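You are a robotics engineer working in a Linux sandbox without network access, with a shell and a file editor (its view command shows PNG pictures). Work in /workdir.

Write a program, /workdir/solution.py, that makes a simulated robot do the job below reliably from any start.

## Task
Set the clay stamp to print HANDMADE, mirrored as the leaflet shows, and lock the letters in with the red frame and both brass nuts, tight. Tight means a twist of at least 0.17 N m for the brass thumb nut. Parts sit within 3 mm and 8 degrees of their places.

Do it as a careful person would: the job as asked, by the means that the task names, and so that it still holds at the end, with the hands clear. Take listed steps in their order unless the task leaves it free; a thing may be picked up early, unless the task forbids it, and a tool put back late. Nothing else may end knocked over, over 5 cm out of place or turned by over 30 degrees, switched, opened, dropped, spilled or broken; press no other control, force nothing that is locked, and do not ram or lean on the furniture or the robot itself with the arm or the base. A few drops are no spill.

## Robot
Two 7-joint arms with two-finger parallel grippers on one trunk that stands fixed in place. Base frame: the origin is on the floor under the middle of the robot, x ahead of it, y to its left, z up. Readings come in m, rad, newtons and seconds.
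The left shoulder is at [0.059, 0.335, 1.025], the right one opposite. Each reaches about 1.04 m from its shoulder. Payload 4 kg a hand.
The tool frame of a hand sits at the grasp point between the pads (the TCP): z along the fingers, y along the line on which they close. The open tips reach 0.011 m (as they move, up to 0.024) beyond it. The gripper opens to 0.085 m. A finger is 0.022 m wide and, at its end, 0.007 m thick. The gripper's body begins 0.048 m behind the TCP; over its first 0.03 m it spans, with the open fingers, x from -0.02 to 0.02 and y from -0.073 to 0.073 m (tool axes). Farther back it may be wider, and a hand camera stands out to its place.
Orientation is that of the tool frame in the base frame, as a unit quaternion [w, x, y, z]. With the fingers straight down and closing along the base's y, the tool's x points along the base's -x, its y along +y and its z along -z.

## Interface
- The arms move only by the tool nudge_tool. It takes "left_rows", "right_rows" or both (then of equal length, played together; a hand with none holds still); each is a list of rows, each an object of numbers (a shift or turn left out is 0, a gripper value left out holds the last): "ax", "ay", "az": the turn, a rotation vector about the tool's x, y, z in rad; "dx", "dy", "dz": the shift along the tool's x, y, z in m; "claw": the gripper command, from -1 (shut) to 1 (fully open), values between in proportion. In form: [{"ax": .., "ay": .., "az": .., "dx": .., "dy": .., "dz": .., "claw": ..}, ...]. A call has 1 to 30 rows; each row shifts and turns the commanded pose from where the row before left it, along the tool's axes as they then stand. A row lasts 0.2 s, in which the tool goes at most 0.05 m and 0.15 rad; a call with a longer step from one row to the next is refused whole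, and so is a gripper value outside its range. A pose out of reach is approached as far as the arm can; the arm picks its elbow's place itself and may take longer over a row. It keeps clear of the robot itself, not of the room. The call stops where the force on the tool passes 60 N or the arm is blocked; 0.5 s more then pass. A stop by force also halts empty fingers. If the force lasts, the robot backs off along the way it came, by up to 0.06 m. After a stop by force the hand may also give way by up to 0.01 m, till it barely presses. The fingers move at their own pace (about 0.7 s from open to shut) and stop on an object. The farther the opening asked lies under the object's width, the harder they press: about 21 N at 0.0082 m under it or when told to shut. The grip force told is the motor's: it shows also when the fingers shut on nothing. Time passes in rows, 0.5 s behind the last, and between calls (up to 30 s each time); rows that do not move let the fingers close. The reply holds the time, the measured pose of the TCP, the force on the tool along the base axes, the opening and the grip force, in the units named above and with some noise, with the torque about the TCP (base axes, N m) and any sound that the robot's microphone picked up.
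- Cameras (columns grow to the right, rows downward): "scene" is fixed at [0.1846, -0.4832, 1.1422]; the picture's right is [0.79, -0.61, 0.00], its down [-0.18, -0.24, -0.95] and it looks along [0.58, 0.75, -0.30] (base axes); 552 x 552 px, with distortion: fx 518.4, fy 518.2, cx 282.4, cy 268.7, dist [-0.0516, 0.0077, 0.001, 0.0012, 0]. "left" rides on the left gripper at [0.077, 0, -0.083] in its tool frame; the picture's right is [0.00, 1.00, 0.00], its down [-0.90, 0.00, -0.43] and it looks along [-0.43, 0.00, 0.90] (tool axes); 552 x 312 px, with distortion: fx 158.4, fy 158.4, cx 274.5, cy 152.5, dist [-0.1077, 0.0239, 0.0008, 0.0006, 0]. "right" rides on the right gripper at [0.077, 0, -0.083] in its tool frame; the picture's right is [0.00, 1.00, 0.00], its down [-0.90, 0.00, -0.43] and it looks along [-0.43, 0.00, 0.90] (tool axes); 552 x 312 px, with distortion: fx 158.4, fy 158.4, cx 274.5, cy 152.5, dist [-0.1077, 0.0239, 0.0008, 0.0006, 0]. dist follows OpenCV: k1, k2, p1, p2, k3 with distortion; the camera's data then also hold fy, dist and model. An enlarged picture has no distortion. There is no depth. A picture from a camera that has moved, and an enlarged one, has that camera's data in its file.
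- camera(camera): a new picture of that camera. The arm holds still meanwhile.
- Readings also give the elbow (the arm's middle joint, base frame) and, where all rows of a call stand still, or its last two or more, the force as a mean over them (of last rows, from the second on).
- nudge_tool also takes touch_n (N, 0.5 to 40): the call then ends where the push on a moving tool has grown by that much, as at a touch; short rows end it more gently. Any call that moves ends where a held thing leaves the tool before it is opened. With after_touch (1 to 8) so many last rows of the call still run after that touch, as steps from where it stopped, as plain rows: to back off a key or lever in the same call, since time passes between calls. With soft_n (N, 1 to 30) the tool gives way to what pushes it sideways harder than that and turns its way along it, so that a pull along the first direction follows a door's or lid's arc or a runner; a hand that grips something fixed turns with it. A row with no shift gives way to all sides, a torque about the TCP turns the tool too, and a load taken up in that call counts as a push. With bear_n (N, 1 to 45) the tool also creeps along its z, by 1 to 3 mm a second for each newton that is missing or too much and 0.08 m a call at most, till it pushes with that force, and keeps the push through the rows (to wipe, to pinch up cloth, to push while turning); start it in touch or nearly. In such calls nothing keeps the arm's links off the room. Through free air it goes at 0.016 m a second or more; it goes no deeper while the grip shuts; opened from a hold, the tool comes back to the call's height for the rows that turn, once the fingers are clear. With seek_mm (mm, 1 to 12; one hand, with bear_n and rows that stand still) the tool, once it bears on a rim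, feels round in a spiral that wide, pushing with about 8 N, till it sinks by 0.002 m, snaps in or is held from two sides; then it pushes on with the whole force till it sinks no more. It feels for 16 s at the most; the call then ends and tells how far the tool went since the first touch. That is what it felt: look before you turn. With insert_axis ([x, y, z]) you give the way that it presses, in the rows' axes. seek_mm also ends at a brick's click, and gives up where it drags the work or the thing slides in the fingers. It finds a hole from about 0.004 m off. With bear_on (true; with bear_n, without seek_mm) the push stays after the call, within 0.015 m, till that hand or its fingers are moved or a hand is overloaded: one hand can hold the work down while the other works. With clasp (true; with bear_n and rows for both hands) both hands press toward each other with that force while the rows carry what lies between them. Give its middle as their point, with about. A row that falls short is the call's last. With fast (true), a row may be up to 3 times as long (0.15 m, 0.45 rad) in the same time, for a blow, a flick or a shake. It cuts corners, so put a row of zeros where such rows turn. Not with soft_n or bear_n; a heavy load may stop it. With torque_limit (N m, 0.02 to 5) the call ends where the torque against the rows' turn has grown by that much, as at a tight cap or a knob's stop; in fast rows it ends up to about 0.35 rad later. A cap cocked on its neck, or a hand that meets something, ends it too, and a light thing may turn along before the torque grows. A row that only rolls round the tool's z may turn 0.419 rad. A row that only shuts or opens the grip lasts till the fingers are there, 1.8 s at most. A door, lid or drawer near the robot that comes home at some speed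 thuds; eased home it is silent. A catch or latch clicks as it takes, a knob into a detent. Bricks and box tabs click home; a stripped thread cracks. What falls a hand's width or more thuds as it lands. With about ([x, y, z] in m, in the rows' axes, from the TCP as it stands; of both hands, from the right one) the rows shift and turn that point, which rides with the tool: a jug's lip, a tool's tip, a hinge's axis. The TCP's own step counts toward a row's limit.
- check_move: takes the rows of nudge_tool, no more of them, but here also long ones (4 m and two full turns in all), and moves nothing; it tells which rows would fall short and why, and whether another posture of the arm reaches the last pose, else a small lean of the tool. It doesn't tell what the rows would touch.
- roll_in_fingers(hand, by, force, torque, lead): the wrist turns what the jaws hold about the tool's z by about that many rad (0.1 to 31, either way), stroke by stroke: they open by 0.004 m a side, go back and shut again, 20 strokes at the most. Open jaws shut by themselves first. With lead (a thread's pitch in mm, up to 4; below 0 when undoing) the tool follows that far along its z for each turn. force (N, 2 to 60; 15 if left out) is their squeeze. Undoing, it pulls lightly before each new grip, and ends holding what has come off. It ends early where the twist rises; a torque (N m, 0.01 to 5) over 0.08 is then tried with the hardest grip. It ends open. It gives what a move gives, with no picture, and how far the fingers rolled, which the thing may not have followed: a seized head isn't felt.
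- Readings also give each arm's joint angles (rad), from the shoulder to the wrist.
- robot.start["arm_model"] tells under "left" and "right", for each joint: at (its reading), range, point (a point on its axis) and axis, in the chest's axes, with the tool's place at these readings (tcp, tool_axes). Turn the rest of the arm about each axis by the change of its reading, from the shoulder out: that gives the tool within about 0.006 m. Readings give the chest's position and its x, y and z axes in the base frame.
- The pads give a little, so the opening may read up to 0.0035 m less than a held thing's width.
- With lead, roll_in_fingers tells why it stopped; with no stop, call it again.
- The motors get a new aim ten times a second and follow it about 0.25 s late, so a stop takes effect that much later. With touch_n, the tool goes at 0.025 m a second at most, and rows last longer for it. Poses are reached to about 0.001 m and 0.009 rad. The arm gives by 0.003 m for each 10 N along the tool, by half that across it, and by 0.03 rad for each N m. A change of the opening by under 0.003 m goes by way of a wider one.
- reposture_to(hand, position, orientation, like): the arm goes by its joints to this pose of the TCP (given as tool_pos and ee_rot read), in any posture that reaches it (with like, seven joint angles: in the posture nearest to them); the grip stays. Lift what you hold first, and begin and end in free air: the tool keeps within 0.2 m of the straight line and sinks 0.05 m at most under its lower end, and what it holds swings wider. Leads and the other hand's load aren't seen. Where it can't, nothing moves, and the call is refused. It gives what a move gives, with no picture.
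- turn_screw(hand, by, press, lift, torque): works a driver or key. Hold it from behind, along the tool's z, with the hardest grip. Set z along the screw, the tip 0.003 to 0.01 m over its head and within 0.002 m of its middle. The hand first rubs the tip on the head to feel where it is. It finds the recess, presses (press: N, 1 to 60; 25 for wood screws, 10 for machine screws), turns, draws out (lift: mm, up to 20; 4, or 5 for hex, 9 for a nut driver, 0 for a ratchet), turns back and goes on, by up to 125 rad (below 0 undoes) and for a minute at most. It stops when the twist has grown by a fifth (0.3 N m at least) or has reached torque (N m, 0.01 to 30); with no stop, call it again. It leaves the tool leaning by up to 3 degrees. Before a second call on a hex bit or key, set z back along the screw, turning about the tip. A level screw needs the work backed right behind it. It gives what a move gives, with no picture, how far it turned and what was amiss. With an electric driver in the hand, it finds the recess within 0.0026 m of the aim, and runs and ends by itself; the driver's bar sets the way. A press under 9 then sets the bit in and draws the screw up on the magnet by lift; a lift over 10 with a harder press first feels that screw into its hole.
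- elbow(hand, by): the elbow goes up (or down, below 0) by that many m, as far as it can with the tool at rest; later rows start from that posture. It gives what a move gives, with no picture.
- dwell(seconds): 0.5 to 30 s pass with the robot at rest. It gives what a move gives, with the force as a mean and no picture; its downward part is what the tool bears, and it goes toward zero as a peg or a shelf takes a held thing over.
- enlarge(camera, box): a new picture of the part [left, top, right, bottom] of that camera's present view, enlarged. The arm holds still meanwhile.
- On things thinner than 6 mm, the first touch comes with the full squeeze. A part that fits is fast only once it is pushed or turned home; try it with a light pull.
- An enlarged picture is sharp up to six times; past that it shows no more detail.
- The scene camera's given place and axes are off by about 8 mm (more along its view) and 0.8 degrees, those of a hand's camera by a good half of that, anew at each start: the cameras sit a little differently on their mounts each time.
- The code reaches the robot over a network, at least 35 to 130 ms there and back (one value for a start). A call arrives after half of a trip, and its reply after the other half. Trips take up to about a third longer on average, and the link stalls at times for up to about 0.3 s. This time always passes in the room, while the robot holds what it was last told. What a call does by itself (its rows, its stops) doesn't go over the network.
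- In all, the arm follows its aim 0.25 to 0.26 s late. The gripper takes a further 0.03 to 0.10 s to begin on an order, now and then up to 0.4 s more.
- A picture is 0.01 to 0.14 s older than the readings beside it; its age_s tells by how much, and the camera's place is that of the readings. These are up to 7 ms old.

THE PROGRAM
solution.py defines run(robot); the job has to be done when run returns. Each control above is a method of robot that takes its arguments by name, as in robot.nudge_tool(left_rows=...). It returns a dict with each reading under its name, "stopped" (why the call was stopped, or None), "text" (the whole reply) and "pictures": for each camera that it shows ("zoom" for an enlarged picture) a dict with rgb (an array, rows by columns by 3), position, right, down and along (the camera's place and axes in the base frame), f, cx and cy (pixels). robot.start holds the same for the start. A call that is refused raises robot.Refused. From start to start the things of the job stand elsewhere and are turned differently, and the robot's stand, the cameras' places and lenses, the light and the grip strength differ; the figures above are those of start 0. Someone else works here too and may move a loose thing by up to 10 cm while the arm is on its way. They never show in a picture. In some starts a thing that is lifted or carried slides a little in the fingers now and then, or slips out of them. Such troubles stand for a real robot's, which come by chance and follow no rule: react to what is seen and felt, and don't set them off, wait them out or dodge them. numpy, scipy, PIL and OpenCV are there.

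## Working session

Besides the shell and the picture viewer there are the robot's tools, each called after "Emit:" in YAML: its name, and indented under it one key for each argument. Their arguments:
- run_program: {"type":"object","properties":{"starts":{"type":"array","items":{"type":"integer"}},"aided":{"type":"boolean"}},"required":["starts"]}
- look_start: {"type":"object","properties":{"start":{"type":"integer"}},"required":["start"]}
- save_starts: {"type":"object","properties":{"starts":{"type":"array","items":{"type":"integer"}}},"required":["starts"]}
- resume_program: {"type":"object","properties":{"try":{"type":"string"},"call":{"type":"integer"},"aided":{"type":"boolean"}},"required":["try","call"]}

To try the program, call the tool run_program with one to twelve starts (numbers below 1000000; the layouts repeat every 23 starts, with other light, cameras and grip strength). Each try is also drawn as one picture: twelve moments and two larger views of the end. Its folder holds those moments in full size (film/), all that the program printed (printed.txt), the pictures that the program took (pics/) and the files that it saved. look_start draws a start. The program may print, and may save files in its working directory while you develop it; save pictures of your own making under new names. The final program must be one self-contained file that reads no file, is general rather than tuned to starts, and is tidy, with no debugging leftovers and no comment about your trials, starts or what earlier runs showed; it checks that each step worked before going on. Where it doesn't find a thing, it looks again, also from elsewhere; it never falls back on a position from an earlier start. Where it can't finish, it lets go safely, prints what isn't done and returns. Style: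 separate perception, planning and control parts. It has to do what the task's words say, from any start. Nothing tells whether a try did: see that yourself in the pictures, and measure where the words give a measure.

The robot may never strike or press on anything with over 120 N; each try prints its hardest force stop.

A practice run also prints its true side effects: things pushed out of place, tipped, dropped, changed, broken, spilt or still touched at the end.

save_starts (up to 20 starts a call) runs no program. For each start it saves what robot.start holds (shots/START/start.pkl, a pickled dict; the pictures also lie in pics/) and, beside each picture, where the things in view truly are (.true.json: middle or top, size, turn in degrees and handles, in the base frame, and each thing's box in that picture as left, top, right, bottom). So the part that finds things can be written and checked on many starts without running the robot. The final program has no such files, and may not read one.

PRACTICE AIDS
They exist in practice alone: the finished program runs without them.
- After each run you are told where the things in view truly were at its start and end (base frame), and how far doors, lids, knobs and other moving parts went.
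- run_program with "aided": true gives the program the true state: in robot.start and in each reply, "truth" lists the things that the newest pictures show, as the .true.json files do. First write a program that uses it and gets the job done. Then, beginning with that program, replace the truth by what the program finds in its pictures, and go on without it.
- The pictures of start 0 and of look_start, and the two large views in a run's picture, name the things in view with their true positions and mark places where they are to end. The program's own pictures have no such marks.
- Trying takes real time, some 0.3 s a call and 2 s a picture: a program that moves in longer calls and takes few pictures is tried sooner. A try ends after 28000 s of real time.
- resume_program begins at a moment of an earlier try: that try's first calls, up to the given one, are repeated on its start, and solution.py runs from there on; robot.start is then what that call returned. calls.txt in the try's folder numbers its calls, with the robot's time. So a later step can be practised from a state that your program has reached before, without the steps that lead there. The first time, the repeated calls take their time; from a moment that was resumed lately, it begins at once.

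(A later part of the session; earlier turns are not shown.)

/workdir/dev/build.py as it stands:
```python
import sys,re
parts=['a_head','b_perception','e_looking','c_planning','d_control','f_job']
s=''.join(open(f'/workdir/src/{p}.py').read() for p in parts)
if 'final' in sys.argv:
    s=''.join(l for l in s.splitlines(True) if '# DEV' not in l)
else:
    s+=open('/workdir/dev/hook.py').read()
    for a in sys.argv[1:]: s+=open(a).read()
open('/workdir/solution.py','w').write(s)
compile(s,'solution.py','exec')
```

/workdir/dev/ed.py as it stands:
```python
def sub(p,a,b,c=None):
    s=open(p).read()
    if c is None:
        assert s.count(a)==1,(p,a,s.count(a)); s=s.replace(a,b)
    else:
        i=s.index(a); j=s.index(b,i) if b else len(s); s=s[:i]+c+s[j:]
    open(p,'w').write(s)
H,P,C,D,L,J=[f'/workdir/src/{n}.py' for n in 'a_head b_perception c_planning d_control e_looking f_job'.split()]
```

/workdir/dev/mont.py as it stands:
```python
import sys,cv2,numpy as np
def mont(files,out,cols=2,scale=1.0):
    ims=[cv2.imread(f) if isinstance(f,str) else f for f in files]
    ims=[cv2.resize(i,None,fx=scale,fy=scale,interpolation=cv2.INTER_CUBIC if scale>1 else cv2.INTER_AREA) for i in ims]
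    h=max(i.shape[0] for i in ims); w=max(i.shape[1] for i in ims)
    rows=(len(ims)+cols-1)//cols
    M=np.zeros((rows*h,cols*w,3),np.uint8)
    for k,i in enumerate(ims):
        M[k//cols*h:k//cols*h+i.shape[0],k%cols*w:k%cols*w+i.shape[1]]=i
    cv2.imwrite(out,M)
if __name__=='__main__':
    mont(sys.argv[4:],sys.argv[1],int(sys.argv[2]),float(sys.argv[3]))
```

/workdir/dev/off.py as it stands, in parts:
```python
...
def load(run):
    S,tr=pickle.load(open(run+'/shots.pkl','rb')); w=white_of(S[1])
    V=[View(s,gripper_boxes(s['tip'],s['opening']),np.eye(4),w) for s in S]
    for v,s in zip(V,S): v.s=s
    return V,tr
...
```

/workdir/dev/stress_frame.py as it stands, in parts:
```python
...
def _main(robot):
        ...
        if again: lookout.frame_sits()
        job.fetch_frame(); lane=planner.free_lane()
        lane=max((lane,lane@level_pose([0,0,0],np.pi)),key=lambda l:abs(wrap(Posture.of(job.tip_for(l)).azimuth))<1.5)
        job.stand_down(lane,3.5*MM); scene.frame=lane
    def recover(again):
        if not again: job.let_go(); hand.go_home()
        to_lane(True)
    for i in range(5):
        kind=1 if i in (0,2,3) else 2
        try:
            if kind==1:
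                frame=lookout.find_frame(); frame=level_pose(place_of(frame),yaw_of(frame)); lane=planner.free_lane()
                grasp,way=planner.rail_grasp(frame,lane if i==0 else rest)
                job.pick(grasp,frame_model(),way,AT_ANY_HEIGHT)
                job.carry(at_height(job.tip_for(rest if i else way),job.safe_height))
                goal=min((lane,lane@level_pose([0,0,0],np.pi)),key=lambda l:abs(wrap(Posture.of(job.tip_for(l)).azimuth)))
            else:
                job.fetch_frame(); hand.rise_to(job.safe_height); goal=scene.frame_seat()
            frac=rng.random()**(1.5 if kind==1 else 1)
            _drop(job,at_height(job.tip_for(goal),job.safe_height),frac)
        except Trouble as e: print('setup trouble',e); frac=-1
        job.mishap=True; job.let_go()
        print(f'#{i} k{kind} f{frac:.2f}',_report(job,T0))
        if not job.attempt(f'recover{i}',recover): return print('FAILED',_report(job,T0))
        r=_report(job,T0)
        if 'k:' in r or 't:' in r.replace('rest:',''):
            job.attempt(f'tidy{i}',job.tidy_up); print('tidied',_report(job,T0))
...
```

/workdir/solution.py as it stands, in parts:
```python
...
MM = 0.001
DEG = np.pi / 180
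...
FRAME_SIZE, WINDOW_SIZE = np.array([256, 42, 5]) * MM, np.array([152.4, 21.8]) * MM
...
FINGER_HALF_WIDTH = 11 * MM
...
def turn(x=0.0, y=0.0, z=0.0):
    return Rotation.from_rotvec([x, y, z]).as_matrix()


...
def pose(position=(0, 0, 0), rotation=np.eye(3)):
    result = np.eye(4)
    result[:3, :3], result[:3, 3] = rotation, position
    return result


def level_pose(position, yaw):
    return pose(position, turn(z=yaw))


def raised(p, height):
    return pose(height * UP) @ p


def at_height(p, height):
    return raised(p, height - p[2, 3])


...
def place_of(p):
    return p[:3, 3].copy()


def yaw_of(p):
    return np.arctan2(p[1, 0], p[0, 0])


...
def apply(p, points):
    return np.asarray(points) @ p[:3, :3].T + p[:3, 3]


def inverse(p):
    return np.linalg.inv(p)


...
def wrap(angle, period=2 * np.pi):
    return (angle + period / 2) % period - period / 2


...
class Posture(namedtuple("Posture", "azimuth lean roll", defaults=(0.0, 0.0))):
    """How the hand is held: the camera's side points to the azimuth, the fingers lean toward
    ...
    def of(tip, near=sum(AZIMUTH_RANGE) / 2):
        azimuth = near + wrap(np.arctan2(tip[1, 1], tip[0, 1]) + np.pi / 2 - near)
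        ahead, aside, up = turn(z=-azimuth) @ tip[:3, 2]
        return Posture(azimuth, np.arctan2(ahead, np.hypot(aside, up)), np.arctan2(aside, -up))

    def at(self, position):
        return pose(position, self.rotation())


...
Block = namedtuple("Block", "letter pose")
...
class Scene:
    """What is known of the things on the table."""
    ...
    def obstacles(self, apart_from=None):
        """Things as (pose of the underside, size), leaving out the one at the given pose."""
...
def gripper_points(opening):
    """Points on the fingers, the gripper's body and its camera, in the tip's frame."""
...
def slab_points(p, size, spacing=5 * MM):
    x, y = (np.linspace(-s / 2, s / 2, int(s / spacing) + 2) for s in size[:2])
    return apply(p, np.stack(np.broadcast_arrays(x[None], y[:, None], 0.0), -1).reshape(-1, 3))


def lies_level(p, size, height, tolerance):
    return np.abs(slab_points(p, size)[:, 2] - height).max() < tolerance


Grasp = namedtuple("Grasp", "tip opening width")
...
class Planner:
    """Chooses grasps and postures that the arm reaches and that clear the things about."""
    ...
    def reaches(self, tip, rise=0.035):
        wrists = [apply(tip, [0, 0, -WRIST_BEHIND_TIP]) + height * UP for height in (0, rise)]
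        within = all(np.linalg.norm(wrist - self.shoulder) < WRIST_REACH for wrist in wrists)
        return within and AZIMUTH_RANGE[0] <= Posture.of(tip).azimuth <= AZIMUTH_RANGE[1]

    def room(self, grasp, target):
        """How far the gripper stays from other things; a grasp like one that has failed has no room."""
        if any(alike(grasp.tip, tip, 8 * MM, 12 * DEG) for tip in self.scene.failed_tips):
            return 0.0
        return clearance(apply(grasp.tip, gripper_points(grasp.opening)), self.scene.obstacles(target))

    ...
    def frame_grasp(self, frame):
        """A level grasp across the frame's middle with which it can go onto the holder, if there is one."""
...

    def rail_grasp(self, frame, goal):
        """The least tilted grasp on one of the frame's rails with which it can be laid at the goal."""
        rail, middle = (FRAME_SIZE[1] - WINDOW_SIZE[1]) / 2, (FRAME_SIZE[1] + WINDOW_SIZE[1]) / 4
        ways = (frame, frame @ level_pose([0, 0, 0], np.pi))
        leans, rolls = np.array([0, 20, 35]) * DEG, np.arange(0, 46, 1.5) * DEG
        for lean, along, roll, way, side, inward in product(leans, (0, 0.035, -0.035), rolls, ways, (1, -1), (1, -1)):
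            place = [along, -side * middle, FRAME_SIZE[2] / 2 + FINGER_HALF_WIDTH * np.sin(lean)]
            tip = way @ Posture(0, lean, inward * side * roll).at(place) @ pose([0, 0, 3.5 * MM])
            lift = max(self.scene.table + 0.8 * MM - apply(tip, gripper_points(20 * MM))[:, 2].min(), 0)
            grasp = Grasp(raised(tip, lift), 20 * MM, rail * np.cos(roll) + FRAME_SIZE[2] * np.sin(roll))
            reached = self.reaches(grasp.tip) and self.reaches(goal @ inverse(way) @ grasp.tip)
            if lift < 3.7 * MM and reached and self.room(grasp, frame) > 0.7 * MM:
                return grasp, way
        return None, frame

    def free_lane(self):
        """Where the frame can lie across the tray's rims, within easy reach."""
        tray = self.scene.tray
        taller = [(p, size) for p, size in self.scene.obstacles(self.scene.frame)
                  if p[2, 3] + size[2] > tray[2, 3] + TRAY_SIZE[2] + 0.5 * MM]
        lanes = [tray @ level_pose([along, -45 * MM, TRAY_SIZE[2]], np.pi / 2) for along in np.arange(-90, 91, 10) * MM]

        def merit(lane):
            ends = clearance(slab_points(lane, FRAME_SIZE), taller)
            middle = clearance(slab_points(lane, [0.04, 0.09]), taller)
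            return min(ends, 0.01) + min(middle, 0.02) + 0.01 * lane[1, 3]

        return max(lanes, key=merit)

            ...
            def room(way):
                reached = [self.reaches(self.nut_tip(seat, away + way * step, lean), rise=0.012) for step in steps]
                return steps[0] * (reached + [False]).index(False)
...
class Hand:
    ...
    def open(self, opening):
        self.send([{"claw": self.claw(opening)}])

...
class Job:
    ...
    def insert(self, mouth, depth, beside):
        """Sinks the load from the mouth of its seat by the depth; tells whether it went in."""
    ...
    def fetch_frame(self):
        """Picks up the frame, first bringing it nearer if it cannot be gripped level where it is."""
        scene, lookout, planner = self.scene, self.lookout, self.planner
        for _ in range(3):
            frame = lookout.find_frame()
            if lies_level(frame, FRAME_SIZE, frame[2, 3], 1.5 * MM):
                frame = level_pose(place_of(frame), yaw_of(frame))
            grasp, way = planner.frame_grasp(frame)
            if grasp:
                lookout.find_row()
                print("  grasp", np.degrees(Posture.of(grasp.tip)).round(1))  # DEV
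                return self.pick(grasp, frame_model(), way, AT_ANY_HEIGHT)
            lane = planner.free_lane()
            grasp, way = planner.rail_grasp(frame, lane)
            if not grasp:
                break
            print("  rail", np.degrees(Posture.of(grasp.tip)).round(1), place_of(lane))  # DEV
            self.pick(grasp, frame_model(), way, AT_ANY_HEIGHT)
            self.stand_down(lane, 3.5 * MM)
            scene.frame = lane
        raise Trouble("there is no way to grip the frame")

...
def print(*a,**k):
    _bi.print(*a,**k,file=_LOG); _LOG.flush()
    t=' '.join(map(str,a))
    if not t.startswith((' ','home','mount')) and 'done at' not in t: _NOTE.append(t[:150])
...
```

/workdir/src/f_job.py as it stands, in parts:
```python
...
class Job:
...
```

View /workdir/runs/041_start103/film.png

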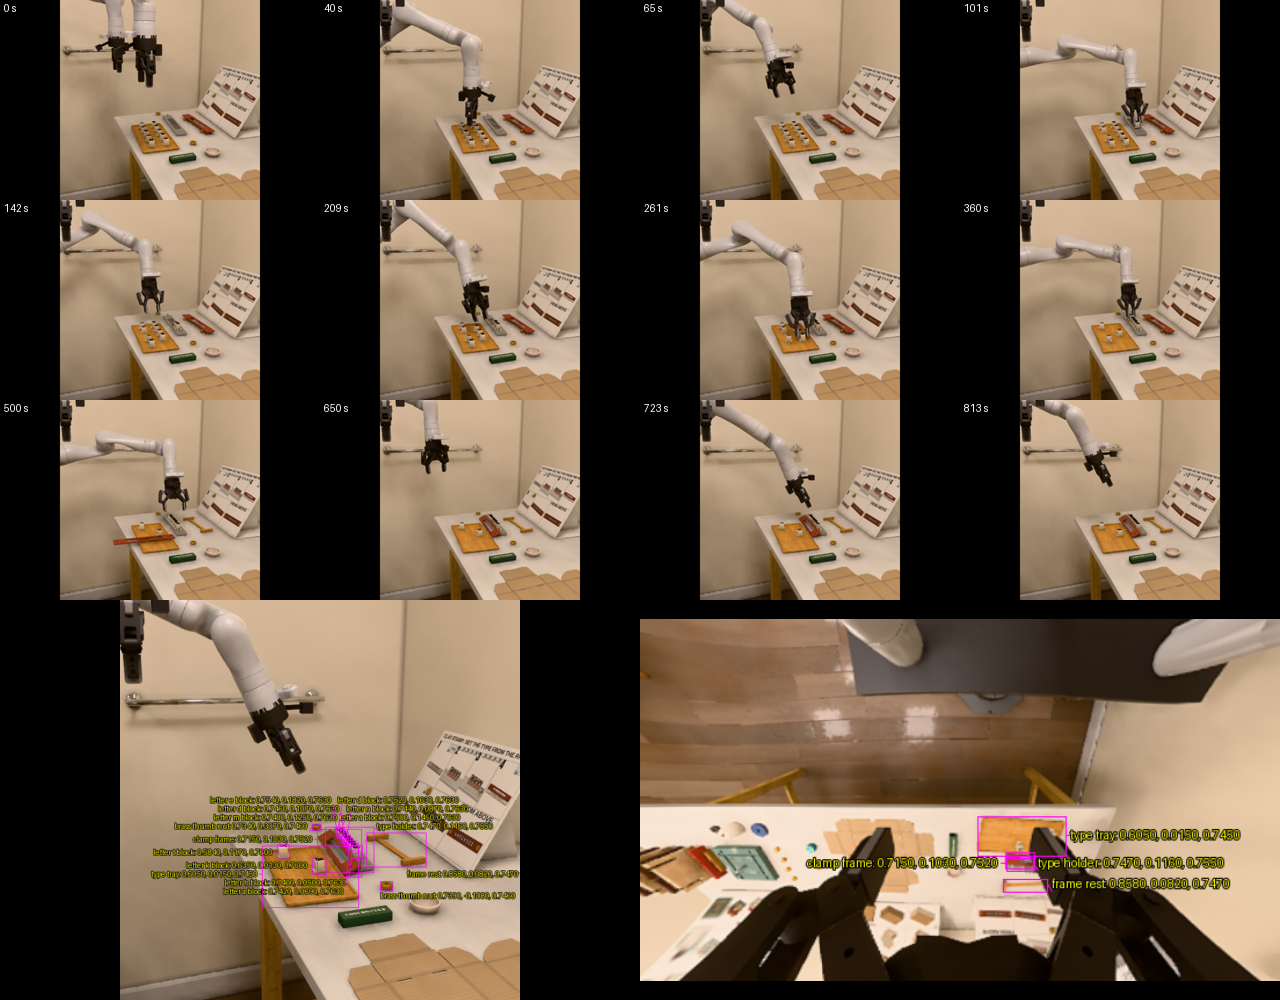

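```bash
cd /workdir && python3 dev/build.py final && cat dev/off.py && cat > /tmp/t1.py <<'EOF'
import sys,pickle; sys.path.insert(0,'/workdir')
from solution import *
np.set_printoptions(suppress=True,linewidth=200,precision=4)
S=pickle.load(open('/workdir/runs/041_start103/states.pkl','rb'))
print([s[:2] for s in S])
d,*_=pickle.loads(S[-1][2])
scene=Scene(); scene.__dict__.update(d); scene.blocks=[Block(*b) for b in scene.blocks]
planner=Planner(scene,np.array([0.059,0.335,1.025]))
frame=scene.frame; goal=planner.free_lane()
print(frame, scene.table, scene.holder, scene.tray, goal)
rail, middle = (FRAME_SIZE[1] - WINDOW_SIZE[1]) / 2, (FRAME_SIZE[1] + WINDOW_SIZE[1]) / 4
for wi,way in enumerate((frame, frame @ level_pose([0, 0, 0], np.pi))):
  for side in (1,-1):
    for roll in np.arange(-45,46,5)*DEG:
        lean=0;along=0
        place = [along, -side * middle, FRAME_SIZE[2] / 2 + FINGER_HALF_WIDTH * np.sin(lean)]
        tip = way @ Posture(0, lean, roll).at(place) @ pose([0, 0, 3.5 * MM])
        lift = max(scene.table + 0.8 * MM - apply(tip, gripper_points(20 * MM))[:, 2].min(), 0)
        g=Grasp(raised(tip,lift),20*MM,0)
        print(wi,side,round(roll/DEG),np.degrees(Posture.of(tip)).round(),round(lift*1e3,1),planner.reaches(g.tip),planner.reaches(goal @ inverse(way) @ g.tip),round(1e3*planner.room(g,frame),1))
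EOF
python3 /tmp/t1.py
```

```text
import sys,pickle,time
sys.path.insert(0,'/workdir/dev')
from mont import mont
for f in ('a_head','b_perception'): exec(open(f'/workdir/src/{f}.py').read())
np.set_printoptions(linewidth=200,suppress=True,precision=2)
def load(run):
    S,tr=pickle.load(open(run+'/shots.pkl','rb')); w=white_of(S[1])
    V=[View(s,gripper_boxes(s['tip'],s['opening']),np.eye(4),w) for s in S]
    for v,s in zip(V,S): v.s=s
    return V,tr
def draw(v,items,k=2):
    im=cv2.resize(v.s['rgb'][...,::-1],None,fx=k,fy=k,interpolation=cv2.INTER_CUBIC)
    for model,p in items:
        for o in model:
            P,_,_=o.seen_from(v.eye,p)
            if not len(P): continue
            s=v.sees(P)
            for q,ok in zip((v.project(P)+.5)*k-.5,s):
                if abs(q).max()<1e4: cv2.circle(im,tuple(q.round().astype(int)),1,(0,255,0) if ok else (255,0,0),-1)
    return im
def tw(p): return np.r_[place_of(p),rotation_vector(p[:3,:3])]*1e3
def tp(t,z): return level_pose(np.r_[t['centre'][:2],z],t['yaw']*DEG)
def err(p,q): return np.r_[(place_of(p)-place_of(q))*1e3,wrap(yaw_of(p)-yaw_of(q))/DEG]
def load2(run):
    S=pickle.load(open(run+'/shots.pkl','rb')); V=[]
    for s in S:
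        s['rgb']=cv2.imdecode(s['rgb'],1)
        v=View(s,gripper_boxes(s['tip'],s['opening']),s['error'],s['white']); v.s=s; V.append(v)
    return V
[('survey', 0.0), ('letter 1 (H)', 76.1), ('letter 2 (A)', 110.6), ('letter 3 (N)', 140.1), ('letter 4 (D)', 207.6), ('letter 5 (M)', 250.7), ('letter 6 (A)', 286.8), ('letter 7 (D)', 322.3), ('letter 8 (E)', 368.4), ('recover0', 437.5), ('recover1', 568.7), ('end', 813.3)]
[[-0.1143  0.8655 -0.4877  0.7159]
 [-0.9934 -0.0992  0.0569  0.1029]
 [ 0.0009  0.491   0.8712  0.7492]
 [ 0.      0.      0.      1.    ]] 0.7394582108566788 [[-0.1103  0.9939  0.      0.7462]
 [-0.9939 -0.1103  0.      0.1158]
 [ 0.      0.      1.      0.7395]
 [ 0.      0.      0.      1.    ]] [[-0.0826  0.9966  0.      0.6054]
 [-0.9966 -0.0826  0.      0.0148]
 [ 0.      0.      1.      0.7395]
 [ 0.      0.      0.      1.    ]] [[ 0.9966  0.0826  0.      0.5572]
 [-0.0826  0.9966  0.     -0.0213]
 [ 0.      0.      1.      0.7505]
 [ 0.      0.      0.      1.    ]]
0 1 -45 [-97.   0. -16.] 4.8 False True -6.3
0 1 -40 [-97.   0. -11.] 3.3 False True -6.3
0 1 -35 [-97.   0.  -6.] 1.9 True True -5.1
0 1 -30 [-97.   0.  -1.] 0.4 True True -2.6
0 1 -25 [-97.   0.   4.] 1.5 True True -2.5
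0 1 -20 [-97.   0.   9.] 3.0 True True -2.4
0 1 -15 [-97.   0.  14.] 4.4 True True -2.6
0 1 -10 [-97.   0.  19.] 5.8 True True -2.8
0 1 -5 [-97.   0.  24.] 7.1 True True -2.9
0 1 0 [-97.   0.  29.] 8.3 True True -2.9
0 1 5 [-97.   0.  34.] 9.5 True True -2.4
0 1 10 [-97.   0.  39.] 10.5 True True -1.8
0 1 15 [-97.   0.  44.] 11.4 True True -1.0
0 1 20 [-97.   0.  49.] 12.3 True True -1.3
0 1 25 [-96.   0.  54.] 13.0 True True -3.1
0 1 30 [-96.   0.  59.] 20.4 True True -3.9
0 1 35 [-96.   0.  64.] 28.4 True False -3.9
0 1 40 [-96.   0.  69.] 36.3 True False -3.9
0 1 45 [-96.   0.  74.] 43.8 True False -3.9
0 -1 -45 [-97.   0. -16.] 0.0 False True -7.4
0 -1 -40 [-97.   0. -11.] 0.0 False True -7.4
0 -1 -35 [-97.   0.  -6.] 0.0 False True -7.4
0 -1 -30 [-97.   0.  -1.] 0.0 True True -7.4
0 -1 -25 [-97.   0.   4.] 0.0 True True -7.4
0 -1 -20 [-97.   0.   9.] 0.0 True True -7.4
0 -1 -15 [-97.   0.  14.] 0.0 True True -7.4
0 -1 -10 [-97.   0.  19.] 0.0 True True -7.4
0 -1 -5 [-97.   0.  24.] 0.0 True True -7.4
0 -1 0 [-97.   0.  29.] 0.0 True True -7.4
0 -1 5 [-97.   0.  34.] 0.0 True True -7.4
0 -1 10 [-97.   0.  39.] 0.0 True True -7.4
0 -1 15 [-97.   0.  44.] 0.0 True True -7.4
0 -1 20 [-97.   0.  49.] 0.0 True True -7.4
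0 -1 25 [-96.   0.  54.] 0.0 True True -6.5
0 -1 30 [-96.   0.  59.] 4.7 True True -4.0
0 -1 35 [-96.   0.  64.] 12.8 True True -3.9
0 -1 40 [-96.   0.  69.] 20.6 True True -3.9
0 -1 45 [-96.   0.  74.] 28.1 True False -3.9
1 1 -45 [ 84.  -0. -74.] 28.1 True True -3.9
1 1 -40 [ 84.  -0. -69.] 20.6 True True -3.9
1 1 -35 [ 84.  -0. -64.] 12.8 True True -3.9
1 1 -30 [ 84.  -0. -59.] 4.7 True True -4.0
1 1 -25 [ 84.  -0. -54.] 0.0 True True -6.5
1 1 -20 [ 83.  -0. -49.] 0.0 True True -7.4
1 1 -15 [ 83.  -0. -44.] 0.0 True True -7.4
1 1 -10 [ 83.  -0. -39.] 0.0 True True -7.4
1 1 -5 [ 83.  -0. -34.] 0.0 True True -7.4
1 1 0 [ 83.  -0. -29.] 0.0 True True -7.4
1 1 5 [ 83.  -0. -24.] 0.0 True True -7.4
1 1 10 [ 83.  -0. -19.] 0.0 True True -7.4
1 1 15 [ 83.  -0. -14.] 0.0 True True -7.4
1 1 20 [83. -0. -9.] 0.0 True True -7.4
1 1 25 [83. -0. -4.] 0.0 True True -7.4
1 1 30 [83. -0.  1.] 0.0 True True -7.4
1 1 35 [83. -0.  6.] 0.0 False False -7.4
1 1 40 [83. -0. 11.] 0.0 False False -7.4
1 1 45 [83. -0. 16.] 0.0 False False -7.4
1 -1 -45 [ 84.  -0. -74.] 43.8 True True -3.9
1 -1 -40 [ 84.  -0. -69.] 36.3 True True -3.9
1 -1 -35 [ 84.  -0. -64.] 28.4 True True -3.9
1 -1 -30 [ 84.  -0. -59.] 20.4 True True -3.9
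1 -1 -25 [ 84.  -0. -54.] 13.0 True True -3.1
1 -1 -20 [ 83.  -0. -49.] 12.3 True True -1.3
1 -1 -15 [ 83.  -0. -44.] 11.4 True True -1.0
1 -1 -10 [ 83.  -0. -39.] 10.5 True True -1.8
1 -1 -5 [ 83.  -0. -34.] 9.5 True True -2.4
1 -1 0 [ 83.  -0. -29.] 8.3 True True -2.9
1 -1 5 [ 83.  -0. -24.] 7.1 True True -2.9
1 -1 10 [ 83.  -0. -19.] 5.8 True True -2.8
1 -1 15 [ 83.  -0. -14.] 4.4 True True -2.6
1 -1 20 [83. -0. -9.] 3.0 True True -2.4
1 -1 25 [83. -0. -4.] 1.5 True True -2.5
1 -1 30 [83. -0.  1.] 0.4 True True -2.6
1 -1 35 [83. -0.  6.] 1.9 True True -5.1
1 -1 40 [83. -0. 11.] 3.3 False False -6.3
1 -1 45 [83. -0. 16.] 4.8 False False -6.3
```

```bash
cd /workdir && ls runs/*/states.pkl | wc -l && ls -d runs/0[23]* | tr '\n' ' ' && nproc && cat > dev/drops.py <<'EOF'
"""synthetic resting poses of a dropped frame; how many can the planner grip?"""
import sys,pickle,glob,time; sys.path.insert(0,'/workdir')
from solution import *
from scipy.optimize import linprog
from multiprocessing import Pool
np.set_printoptions(suppress=True,linewidth=200,precision=3)
def scenes():
    out=[]
    for f in sorted(glob.glob('/workdir/runs/*/states.pkl')):
        try: S=pickle.load(open(f,'rb'))
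        except Exception: continue
        st=[s for s in S if s[0]=='frame']
        if not st: continue
        try: d,*_=pickle.loads(st[0][2])
        except Exception: continue
        if d.get('frame') is None or d.get('filled')!=8 or d['frame'][0,3]<0.8: continue
        out.append((f.split('/')[-2],d))
    seen={}
    for n,d in out: seen[int(n.split('start')[1].split('_')[0])%23]=(n,d)
    return list(seen.values())
def make(d):
    scene=Scene(); scene.__dict__.update(d); scene.blocks=[Block(*b) for b in scene.blocks]; scene.failed_tips=[]
    return scene,Planner(scene,np.array([0.059,0.335,1.025]))
G=slab_points(pose(),FRAME_SIZE,2*MM); G=G[(np.abs(G[:,0])>=WINDOW_SIZE[0]/2)|(np.abs(G[:,1])>=WINDOW_SIZE[1]/2)]
def settle(obs,x,y,yaw):
    p=level_pose([x,y,0],yaw)
    for it in range(3):
        P=apply(p,G); h=np.zeros(len(P))
        for o,size in obs:
            l=apply(inverse(o),P); m=(np.abs(l[:,:2])<size[:2]/2).all(1); h[m]=np.maximum(h[m],o[2,3]+size[2])
        r=linprog([1,0,0],A_ub=-np.c_[np.ones(len(G)),G[:,:2]],b_ub=-h,bounds=[(0,2),(-.7,.7),(-.75,.75)])
        z,a,b=r.x
        p=pose([x,y,z],turn(z=yaw)@turn(y=-np.arcsin(a))@turn(x=np.arcsin(b)))
    return p
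def one(args):
    (name,d),seed=args; rng=np.random.default_rng(seed)
    scene,planner=make(d); rest=at_height(scene.frame,scene.table); scene.frame=None
    obs=scene.obstacles()+[(rest@pose([s*.09,0,0]),np.array([12,60,14])*MM) for s in (-1,1)]+[(rest,np.array([180,16,4])*MM)]
    scene.frame=d['frame']; lane=planner.free_lane()
    kind=seed%2; a,b=(rest,lane) if kind==0 else (lane,scene.holder); f=rng.random()
    ya,yb=wrap(yaw_of(a)+np.pi/4,np.pi)-np.pi/4,wrap(yaw_of(b)+np.pi/4,np.pi)-np.pi/4
    ya,yb=[y-np.pi if y>np.pi/4 else y for y in (ya,yb)]
    xy=(1-f)*a[:2,3]+f*b[:2,3]+rng.normal(0,.012,2); yaw=(1-f)*ya+f*yb+rng.normal(0,5*DEG)
    frame=settle(obs,*xy,yaw); scene.frame=frame
    if lies_level(frame,FRAME_SIZE,frame[2,3],1.5*MM): frame=level_pose(place_of(frame),yaw_of(frame))
    t=time.time(); g,way=planner.frame_grasp(frame); how='level'
    if not g:
        g,way=planner.rail_grasp(frame,planner.free_lane()); how='none' if not g else 'rail%d/%d'%(abs(round(1e3*(inverse(frame)@g.tip)[0,3],-1)),round(1e3*(g.opening-g.width),-1))
    rel=inverse(scene.holder)@frame
    return name,seed,kind,f,how,time.time()-t,np.r_[place_of(rel)*1e3,wrap(yaw_of(rel),np.pi)/DEG,np.arcsin(frame[2,0])/DEG,np.arcsin(frame[2,1])/DEG,frame[0,3]*1e3].round()
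if __name__=='__main__':
    sc=scenes(); print(len(sc),'layouts')
    with Pool() as p: R=p.map(one,[(sc[(i//2)%len(sc)],i) for i in range(int(sys.argv[1]))],4)
    from collections import Counter
    print(Counter(r[4] for r in R),max(r[5] for r in R))
    for r in sorted((r for r in R if r[4]=='none'),key=lambda r:(r[2],r[3]))[:60]: print(r[0],r[1],r[2],round(r[3],2),r[6])
EOF
time OMP_NUM_THREADS=1 python3 dev/drops.py 300
```

```text
87
runs/020_start9 runs/021_start9 runs/022_start9 runs/023_start9 runs/024_start9 runs/025_start0 runs/025_start1 runs/025_start10 runs/025_start2 runs/025_start3 runs/025_start4 runs/026_start2 runs/027_start0 runs/027_start1 runs/027_start10 runs/027_start14 runs/027_start15 runs/027_start17 runs/027_start18 runs/027_start21 runs/027_start22 runs/027_start3 runs/027_start5 runs/027_start9 runs/028_start11 runs/028_start12 runs/028_start13 runs/028_start2 runs/028_start4 runs/028_start6 runs/028_start7 runs/028_start8 runs/029_start11 runs/029_start2 runs/029_start4 runs/029_start6 runs/029_start7 runs/029_start8 runs/030_start1 runs/030_start2 runs/030_start21 runs/030_start22 runs/030_start4 runs/030_start6 runs/030_start7 runs/030_start8 runs/031_start11 runs/031_start12 runs/031_start13 runs/031_start16 runs/031_start19 runs/031_start2 runs/031_start20 runs/031_start4 runs/032_start32 runs/032_start33 runs/032_start34 runs/032_start35 runs/032_start36 runs/032_start37 runs/032_start38 runs/032_start39 runs/032_start40 runs/032_start41 runs/032_start42 runs/032_start43 runs/033_start33 runs/034_start33 runs/035_start40 runs/036_start40 runs/037_start40 runs/038_start40 runs/039_start44 runs/039_start45 runs/039_start46 runs/039_start47 runs/039_start48 runs/039_start49 runs/039_start50 runs/039_start51 runs/039_start52 runs/039_start53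 runs/039_start54 runs/039_start55 2
23 layouts
Counter({'level': 166, 'rail0/10': 128, 'rail40/10': 3, 'rail30/10': 3}) 0.770759105682373
real	0m25.690s
user	0m44.316s
sys	0m0.653s
```

```bash
cd /workdir && python3 - <<'EOF'
s=open('dev/drops.py').read()
s=s.replace("    frame=settle(obs,*xy,yaw)","""    if len(sys.argv)>2:
        f=rng.uniform(-.075,.085); xy=apply(scene.holder,[rng.normal(0,.025),f,0])[:2]; yaw=yaw_of(scene.holder)+rng.normal(0,3*DEG); kind=0; f*=10
    frame=settle(obs,*xy,yaw)""")
open('dev/drops.py','w').write(s)
EOF
time OMP_NUM_THREADS=1 python3 dev/drops.py 1000;  time OMP_NUM_THREADS=1 python3 dev/drops.py 300 par
```

```text
23 layouts
Counter({'level': 566, 'rail0/10': 410, 'rail40/10': 12, 'rail30/10': 11, 'none': 1}) 1.6569230556488037
032_start40 615 1 0.99 [ -6.  15.  32.  -3.   4. -48. 748.]
23 layouts
Counter({'rail0/10': 204, 'none': 32, 'level': 31, 'rail40/10': 20, 'rail30/10': 13}) 4.677961826324463
032_start34 264 0 0.08 [  4.   8.  33.  -4.  -0. -49. 751.]
027_start5 118 0 0.1 [ -6.  10.  35.  -2.   4. -48. 759.]
030_start6 258 0 0.13 [ -1.  13.  30.  -1.   0. -49. 762.]
030_start6 120 0 0.17 [-24.  17.  30.  -1.   1. -49. 766.]
032_start36 39 0 0.18 [  9.  18.  30.   1.  -1. -49. 774.]
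032_start34 80 0 0.19 [ 64.  19.  28.   0.   0. -49. 752.]
032_start42 43 0 0.19 [ 24.  19.  27.   0.   0. -49. 744.]
030_start8 33 0 0.19 [ 25.  19.  27.  -0.   0. -49. 777.]
030_start6 121 0 0.2 [ 15.  20.  27.   3.  -3. -48. 768.]
027_start3 255 0 0.21 [ 12.  21.  27.  -1.   1. -49. 761.]
032_start39 133 0 0.21 [ 20.  21.  26.  -3.   3. -48. 761.]
032_start40 109 0 0.21 [ 10.  21.  26.  -1.   1. -49. 753.]
031_start2 2 0 0.21 [ 29.  21.  26.  -1.   0. -49. 744.]
030_start7 168 0 0.21 [ 11.  21.  26.   2.  -2. -49. 756.]
030_start21 251 0 0.22 [  0.  22.  25.  -3.   4. -48. 749.]
031_start2 140 0 0.22 [ 11.  22.  25.  -3.   3. -49. 745.]
031_start4 4 0 0.22 [ -0.  22.  25.  -2.   2. -49. 762.]
030_start22 114 0 0.22 [  5.  22.  24.  -1.   1. -49. 761.]
031_start2 186 0 0.23 [-21.  23.  24.   0.  -1. -49. 747.]
027_start0 99 0 0.23 [ 42.  23.  23.  -1.   2. -49. 775.]
032_start40 16 0 0.24 [-10.  24.  22.   2.  -3. -49. 758.]
030_start21 21 0 0.26 [-20.  26.  21.  -2.   2. -49. 753.]
030_start22 299 0 0.26 [ -2.  26.  20.  -2.   2. -49. 765.]
032_start38 14 0 0.28 [ 31.  28.  23.   0.   0. -49. 776.]
030_start8 124 0 0.3 [ 15.  30.  10.  -3.   1. -18. 786.]
031_start2 49 0 0.3 [  3.  30.  22.  -2.   3. -49. 754.]
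032_start39 225 0 0.3 [ 11.  30.  22.  -1.   3. -49. 770.]
032_start42 88 0 0.31 [ 23.  31.  22.   3.  -3. -49. 756.]
030_start7 31 0 0.33 [  6.  33.   9.   2.  -1. -20. 769.]
032_start41 111 0 0.48 [ 61.  48.   0.   1.  -0.   0. 789.]
030_start7 30 0 0.5 [ 59.  50.   0.  -3.  -0.   0. 782.]
030_start7 122 0 0.57 [ -3.  57.   0.  -1.  -0.   0. 793.]
real	1m22.559s
user	2m23.119s
sys	0m1.880s

real	0m46.792s
user	1m22.410s
sys	0m0.674s
```

```bash
cd /workdir && python3 - <<'EOF'
exec(open('dev/ed.py').read())
sub(C,"    def rail_grasp(self, frame, goal):","    def free_lane(self):",'''    def grasps_along(self, frame, along, lean, play):
        """Grasps at a place along the frame, the least rolled first: on a rail or, past the window, right across."""
        rail = (FRAME_SIZE[1] - WINDOW_SIZE[1]) / 2
        span = rail if abs(along) < WINDOW_SIZE[0] / 2 else FRAME_SIZE[1]
        ways = (frame, frame @ level_pose([0, 0, 0], np.pi))
        fingers = gripper_points(span + 2 * play)
        for roll, way, side, inward in product(np.arange(0, 46, 1.5) * DEG, ways, (1, -1), (1, -1)):
            place = [along, side * (span - FRAME_SIZE[1]) / 2, FRAME_SIZE[2] / 2 + FINGER_HALF_WIDTH * np.sin(lean)]
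            depth = 3.5 * MM + (span - rail) / 2 * np.sin(roll)
            tip = way @ Posture(0, lean, inward * side * roll).at(place) @ pose([0, 0, depth])
            lift = max(self.scene.table + 0.8 * MM - apply(tip, fingers)[:, 2].min(), 0)
            if lift < 3.7 * MM:
                yield Grasp(raised(tip, lift), span + 2 * play, span * np.cos(roll) + FRAME_SIZE[2] * np.sin(roll)), way

    def fetching_grasp(self, frame, goal):
        """The plainest grasp, at any tilt, with which the frame can be laid at the goal."""
        for play, offsets in product((5 * MM, 2.5 * MM), ((0, 35, -35), (60, -60, 94, -94, 120, -120))):
            for lean, along in product(np.array([0, 20, 35]) * DEG, np.array(offsets) * MM):
                for grasp, way in self.grasps_along(frame, along, lean, play):
                    reached = self.reaches(grasp.tip) and self.reaches(goal @ inverse(way) @ grasp.tip)
                    if reached and self.room(grasp, frame) > 0.7 * MM:
                        return grasp, way
        return None, frame

''')
sub(J,"planner.rail_grasp(frame, lane)","planner.fetching_grasp(frame, lane)")
for f in ('dev/drops.py','dev/stress_frame.py'): open(f,'w+').write(s) if (s:=open(f).read().replace('rail_grasp','fetching_grasp')) else 0
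EOF
python3 dev/build.py final; cat > /tmp/t1.py <<'EOF'
import sys,pickle,time; sys.path.insert(0,'/workdir')
from solution import *
np.set_printoptions(suppress=True,linewidth=200,precision=4)
S=pickle.load(open('/workdir/runs/041_start103/states.pkl','rb'))
d,*_=pickle.loads(S[-1][2])
scene=Scene(); scene.__dict__.update(d); scene.blocks=[Block(*b) for b in scene.blocks]
planner=Planner(scene,np.array([0.059,0.335,1.025]))
frame=scene.frame; goal=planner.free_lane(); t=time.time()
g,way=planner.fetching_grasp(frame,goal)
print(time.time()-t,g.opening,g.width,np.degrees(Posture.of(g.tip)),place_of(inverse(frame)@g.tip),planner.room(g,frame))
EOF
python3 /tmp/t1.py; wc -l dev/drops.py dev/stress_frame.py; time OMP_NUM_THREADS=1 python3 dev/drops.py 300 par
```

```text
4.256243705749512 0.0201 0.01115075578645579 [ 83.4457  -0.0524 -11.406 ] [-0.06   -0.0152  0.0023] 0.0008000000000000229
  58 dev/drops.py
  54 dev/stress_frame.py
 112 total
23 layouts
Counter({'rail0/10': 204, 'level': 31, 'rail40/10': 20, 'none': 16, 'rail30/10': 13, 'rail120/20': 4, 'rail60/10': 4, 'rail110/20': 2, 'rail60/0': 2, 'rail0/0': 2, 'rail30/0': 1, 'rail100/20': 1}) 3.1935482025146484
032_start34 264 0 0.08 [  4.   8.  33.  -4.  -0. -49. 751.]
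027_start5 118 0 0.1 [ -6.  10.  35.  -2.   4. -48. 759.]
030_start6 258 0 0.13 [ -1.  13.  30.  -1.   0. -49. 762.]
030_start6 120 0 0.17 [-24.  17.  30.  -1.   1. -49. 766.]
032_start36 39 0 0.18 [  9.  18.  30.   1.  -1. -49. 774.]
032_start34 80 0 0.19 [ 64.  19.  28.   0.   0. -49. 752.]
027_start3 255 0 0.21 [ 12.  21.  27.  -1.   1. -49. 761.]
032_start39 133 0 0.21 [ 20.  21.  26.  -3.   3. -48. 761.]
032_start40 109 0 0.21 [ 10.  21.  26.  -1.   1. -49. 753.]
030_start7 168 0 0.21 [ 11.  21.  26.   2.  -2. -49. 756.]
031_start2 140 0 0.22 [ 11.  22.  25.  -3.   3. -49. 745.]
030_start22 114 0 0.22 [  5.  22.  24.  -1.   1. -49. 761.]
032_start40 16 0 0.24 [-10.  24.  22.   2.  -3. -49. 758.]
030_start22 299 0 0.26 [ -2.  26.  20.  -2.   2. -49. 765.]
032_start38 14 0 0.28 [ 31.  28.  23.   0.   0. -49. 776.]
032_start39 225 0 0.3 [ 11.  30.  22.  -1.   3. -49. 770.]
real	0m47.150s
user	1m30.725s
sys	0m0.490s
```

```bash
cd /workdir && python3 - <<'EOF'
s=open('dev/stress_frame.py').read()
s=s.replace("frac=rng.random()**(1.5 if kind==1 else 1)","frac=rng.uniform(.1,.6) if kind==1 else rng.uniform(.65,1)")
s=s.replace("kind=1 if i in (0,2,3) else 2","kind=1 if i in (0,3) else 2")
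s=s.replace("    rng=np.random","    Job.ATTEMPTS=4\n    rng=np.random")
open('dev/stress_frame.py','w').write(s)
EOF
python3 dev/build.py dev/stress_frame.py; awk 'length>120' src/*.py | grep -v DEV
```

```text
(no output)
```

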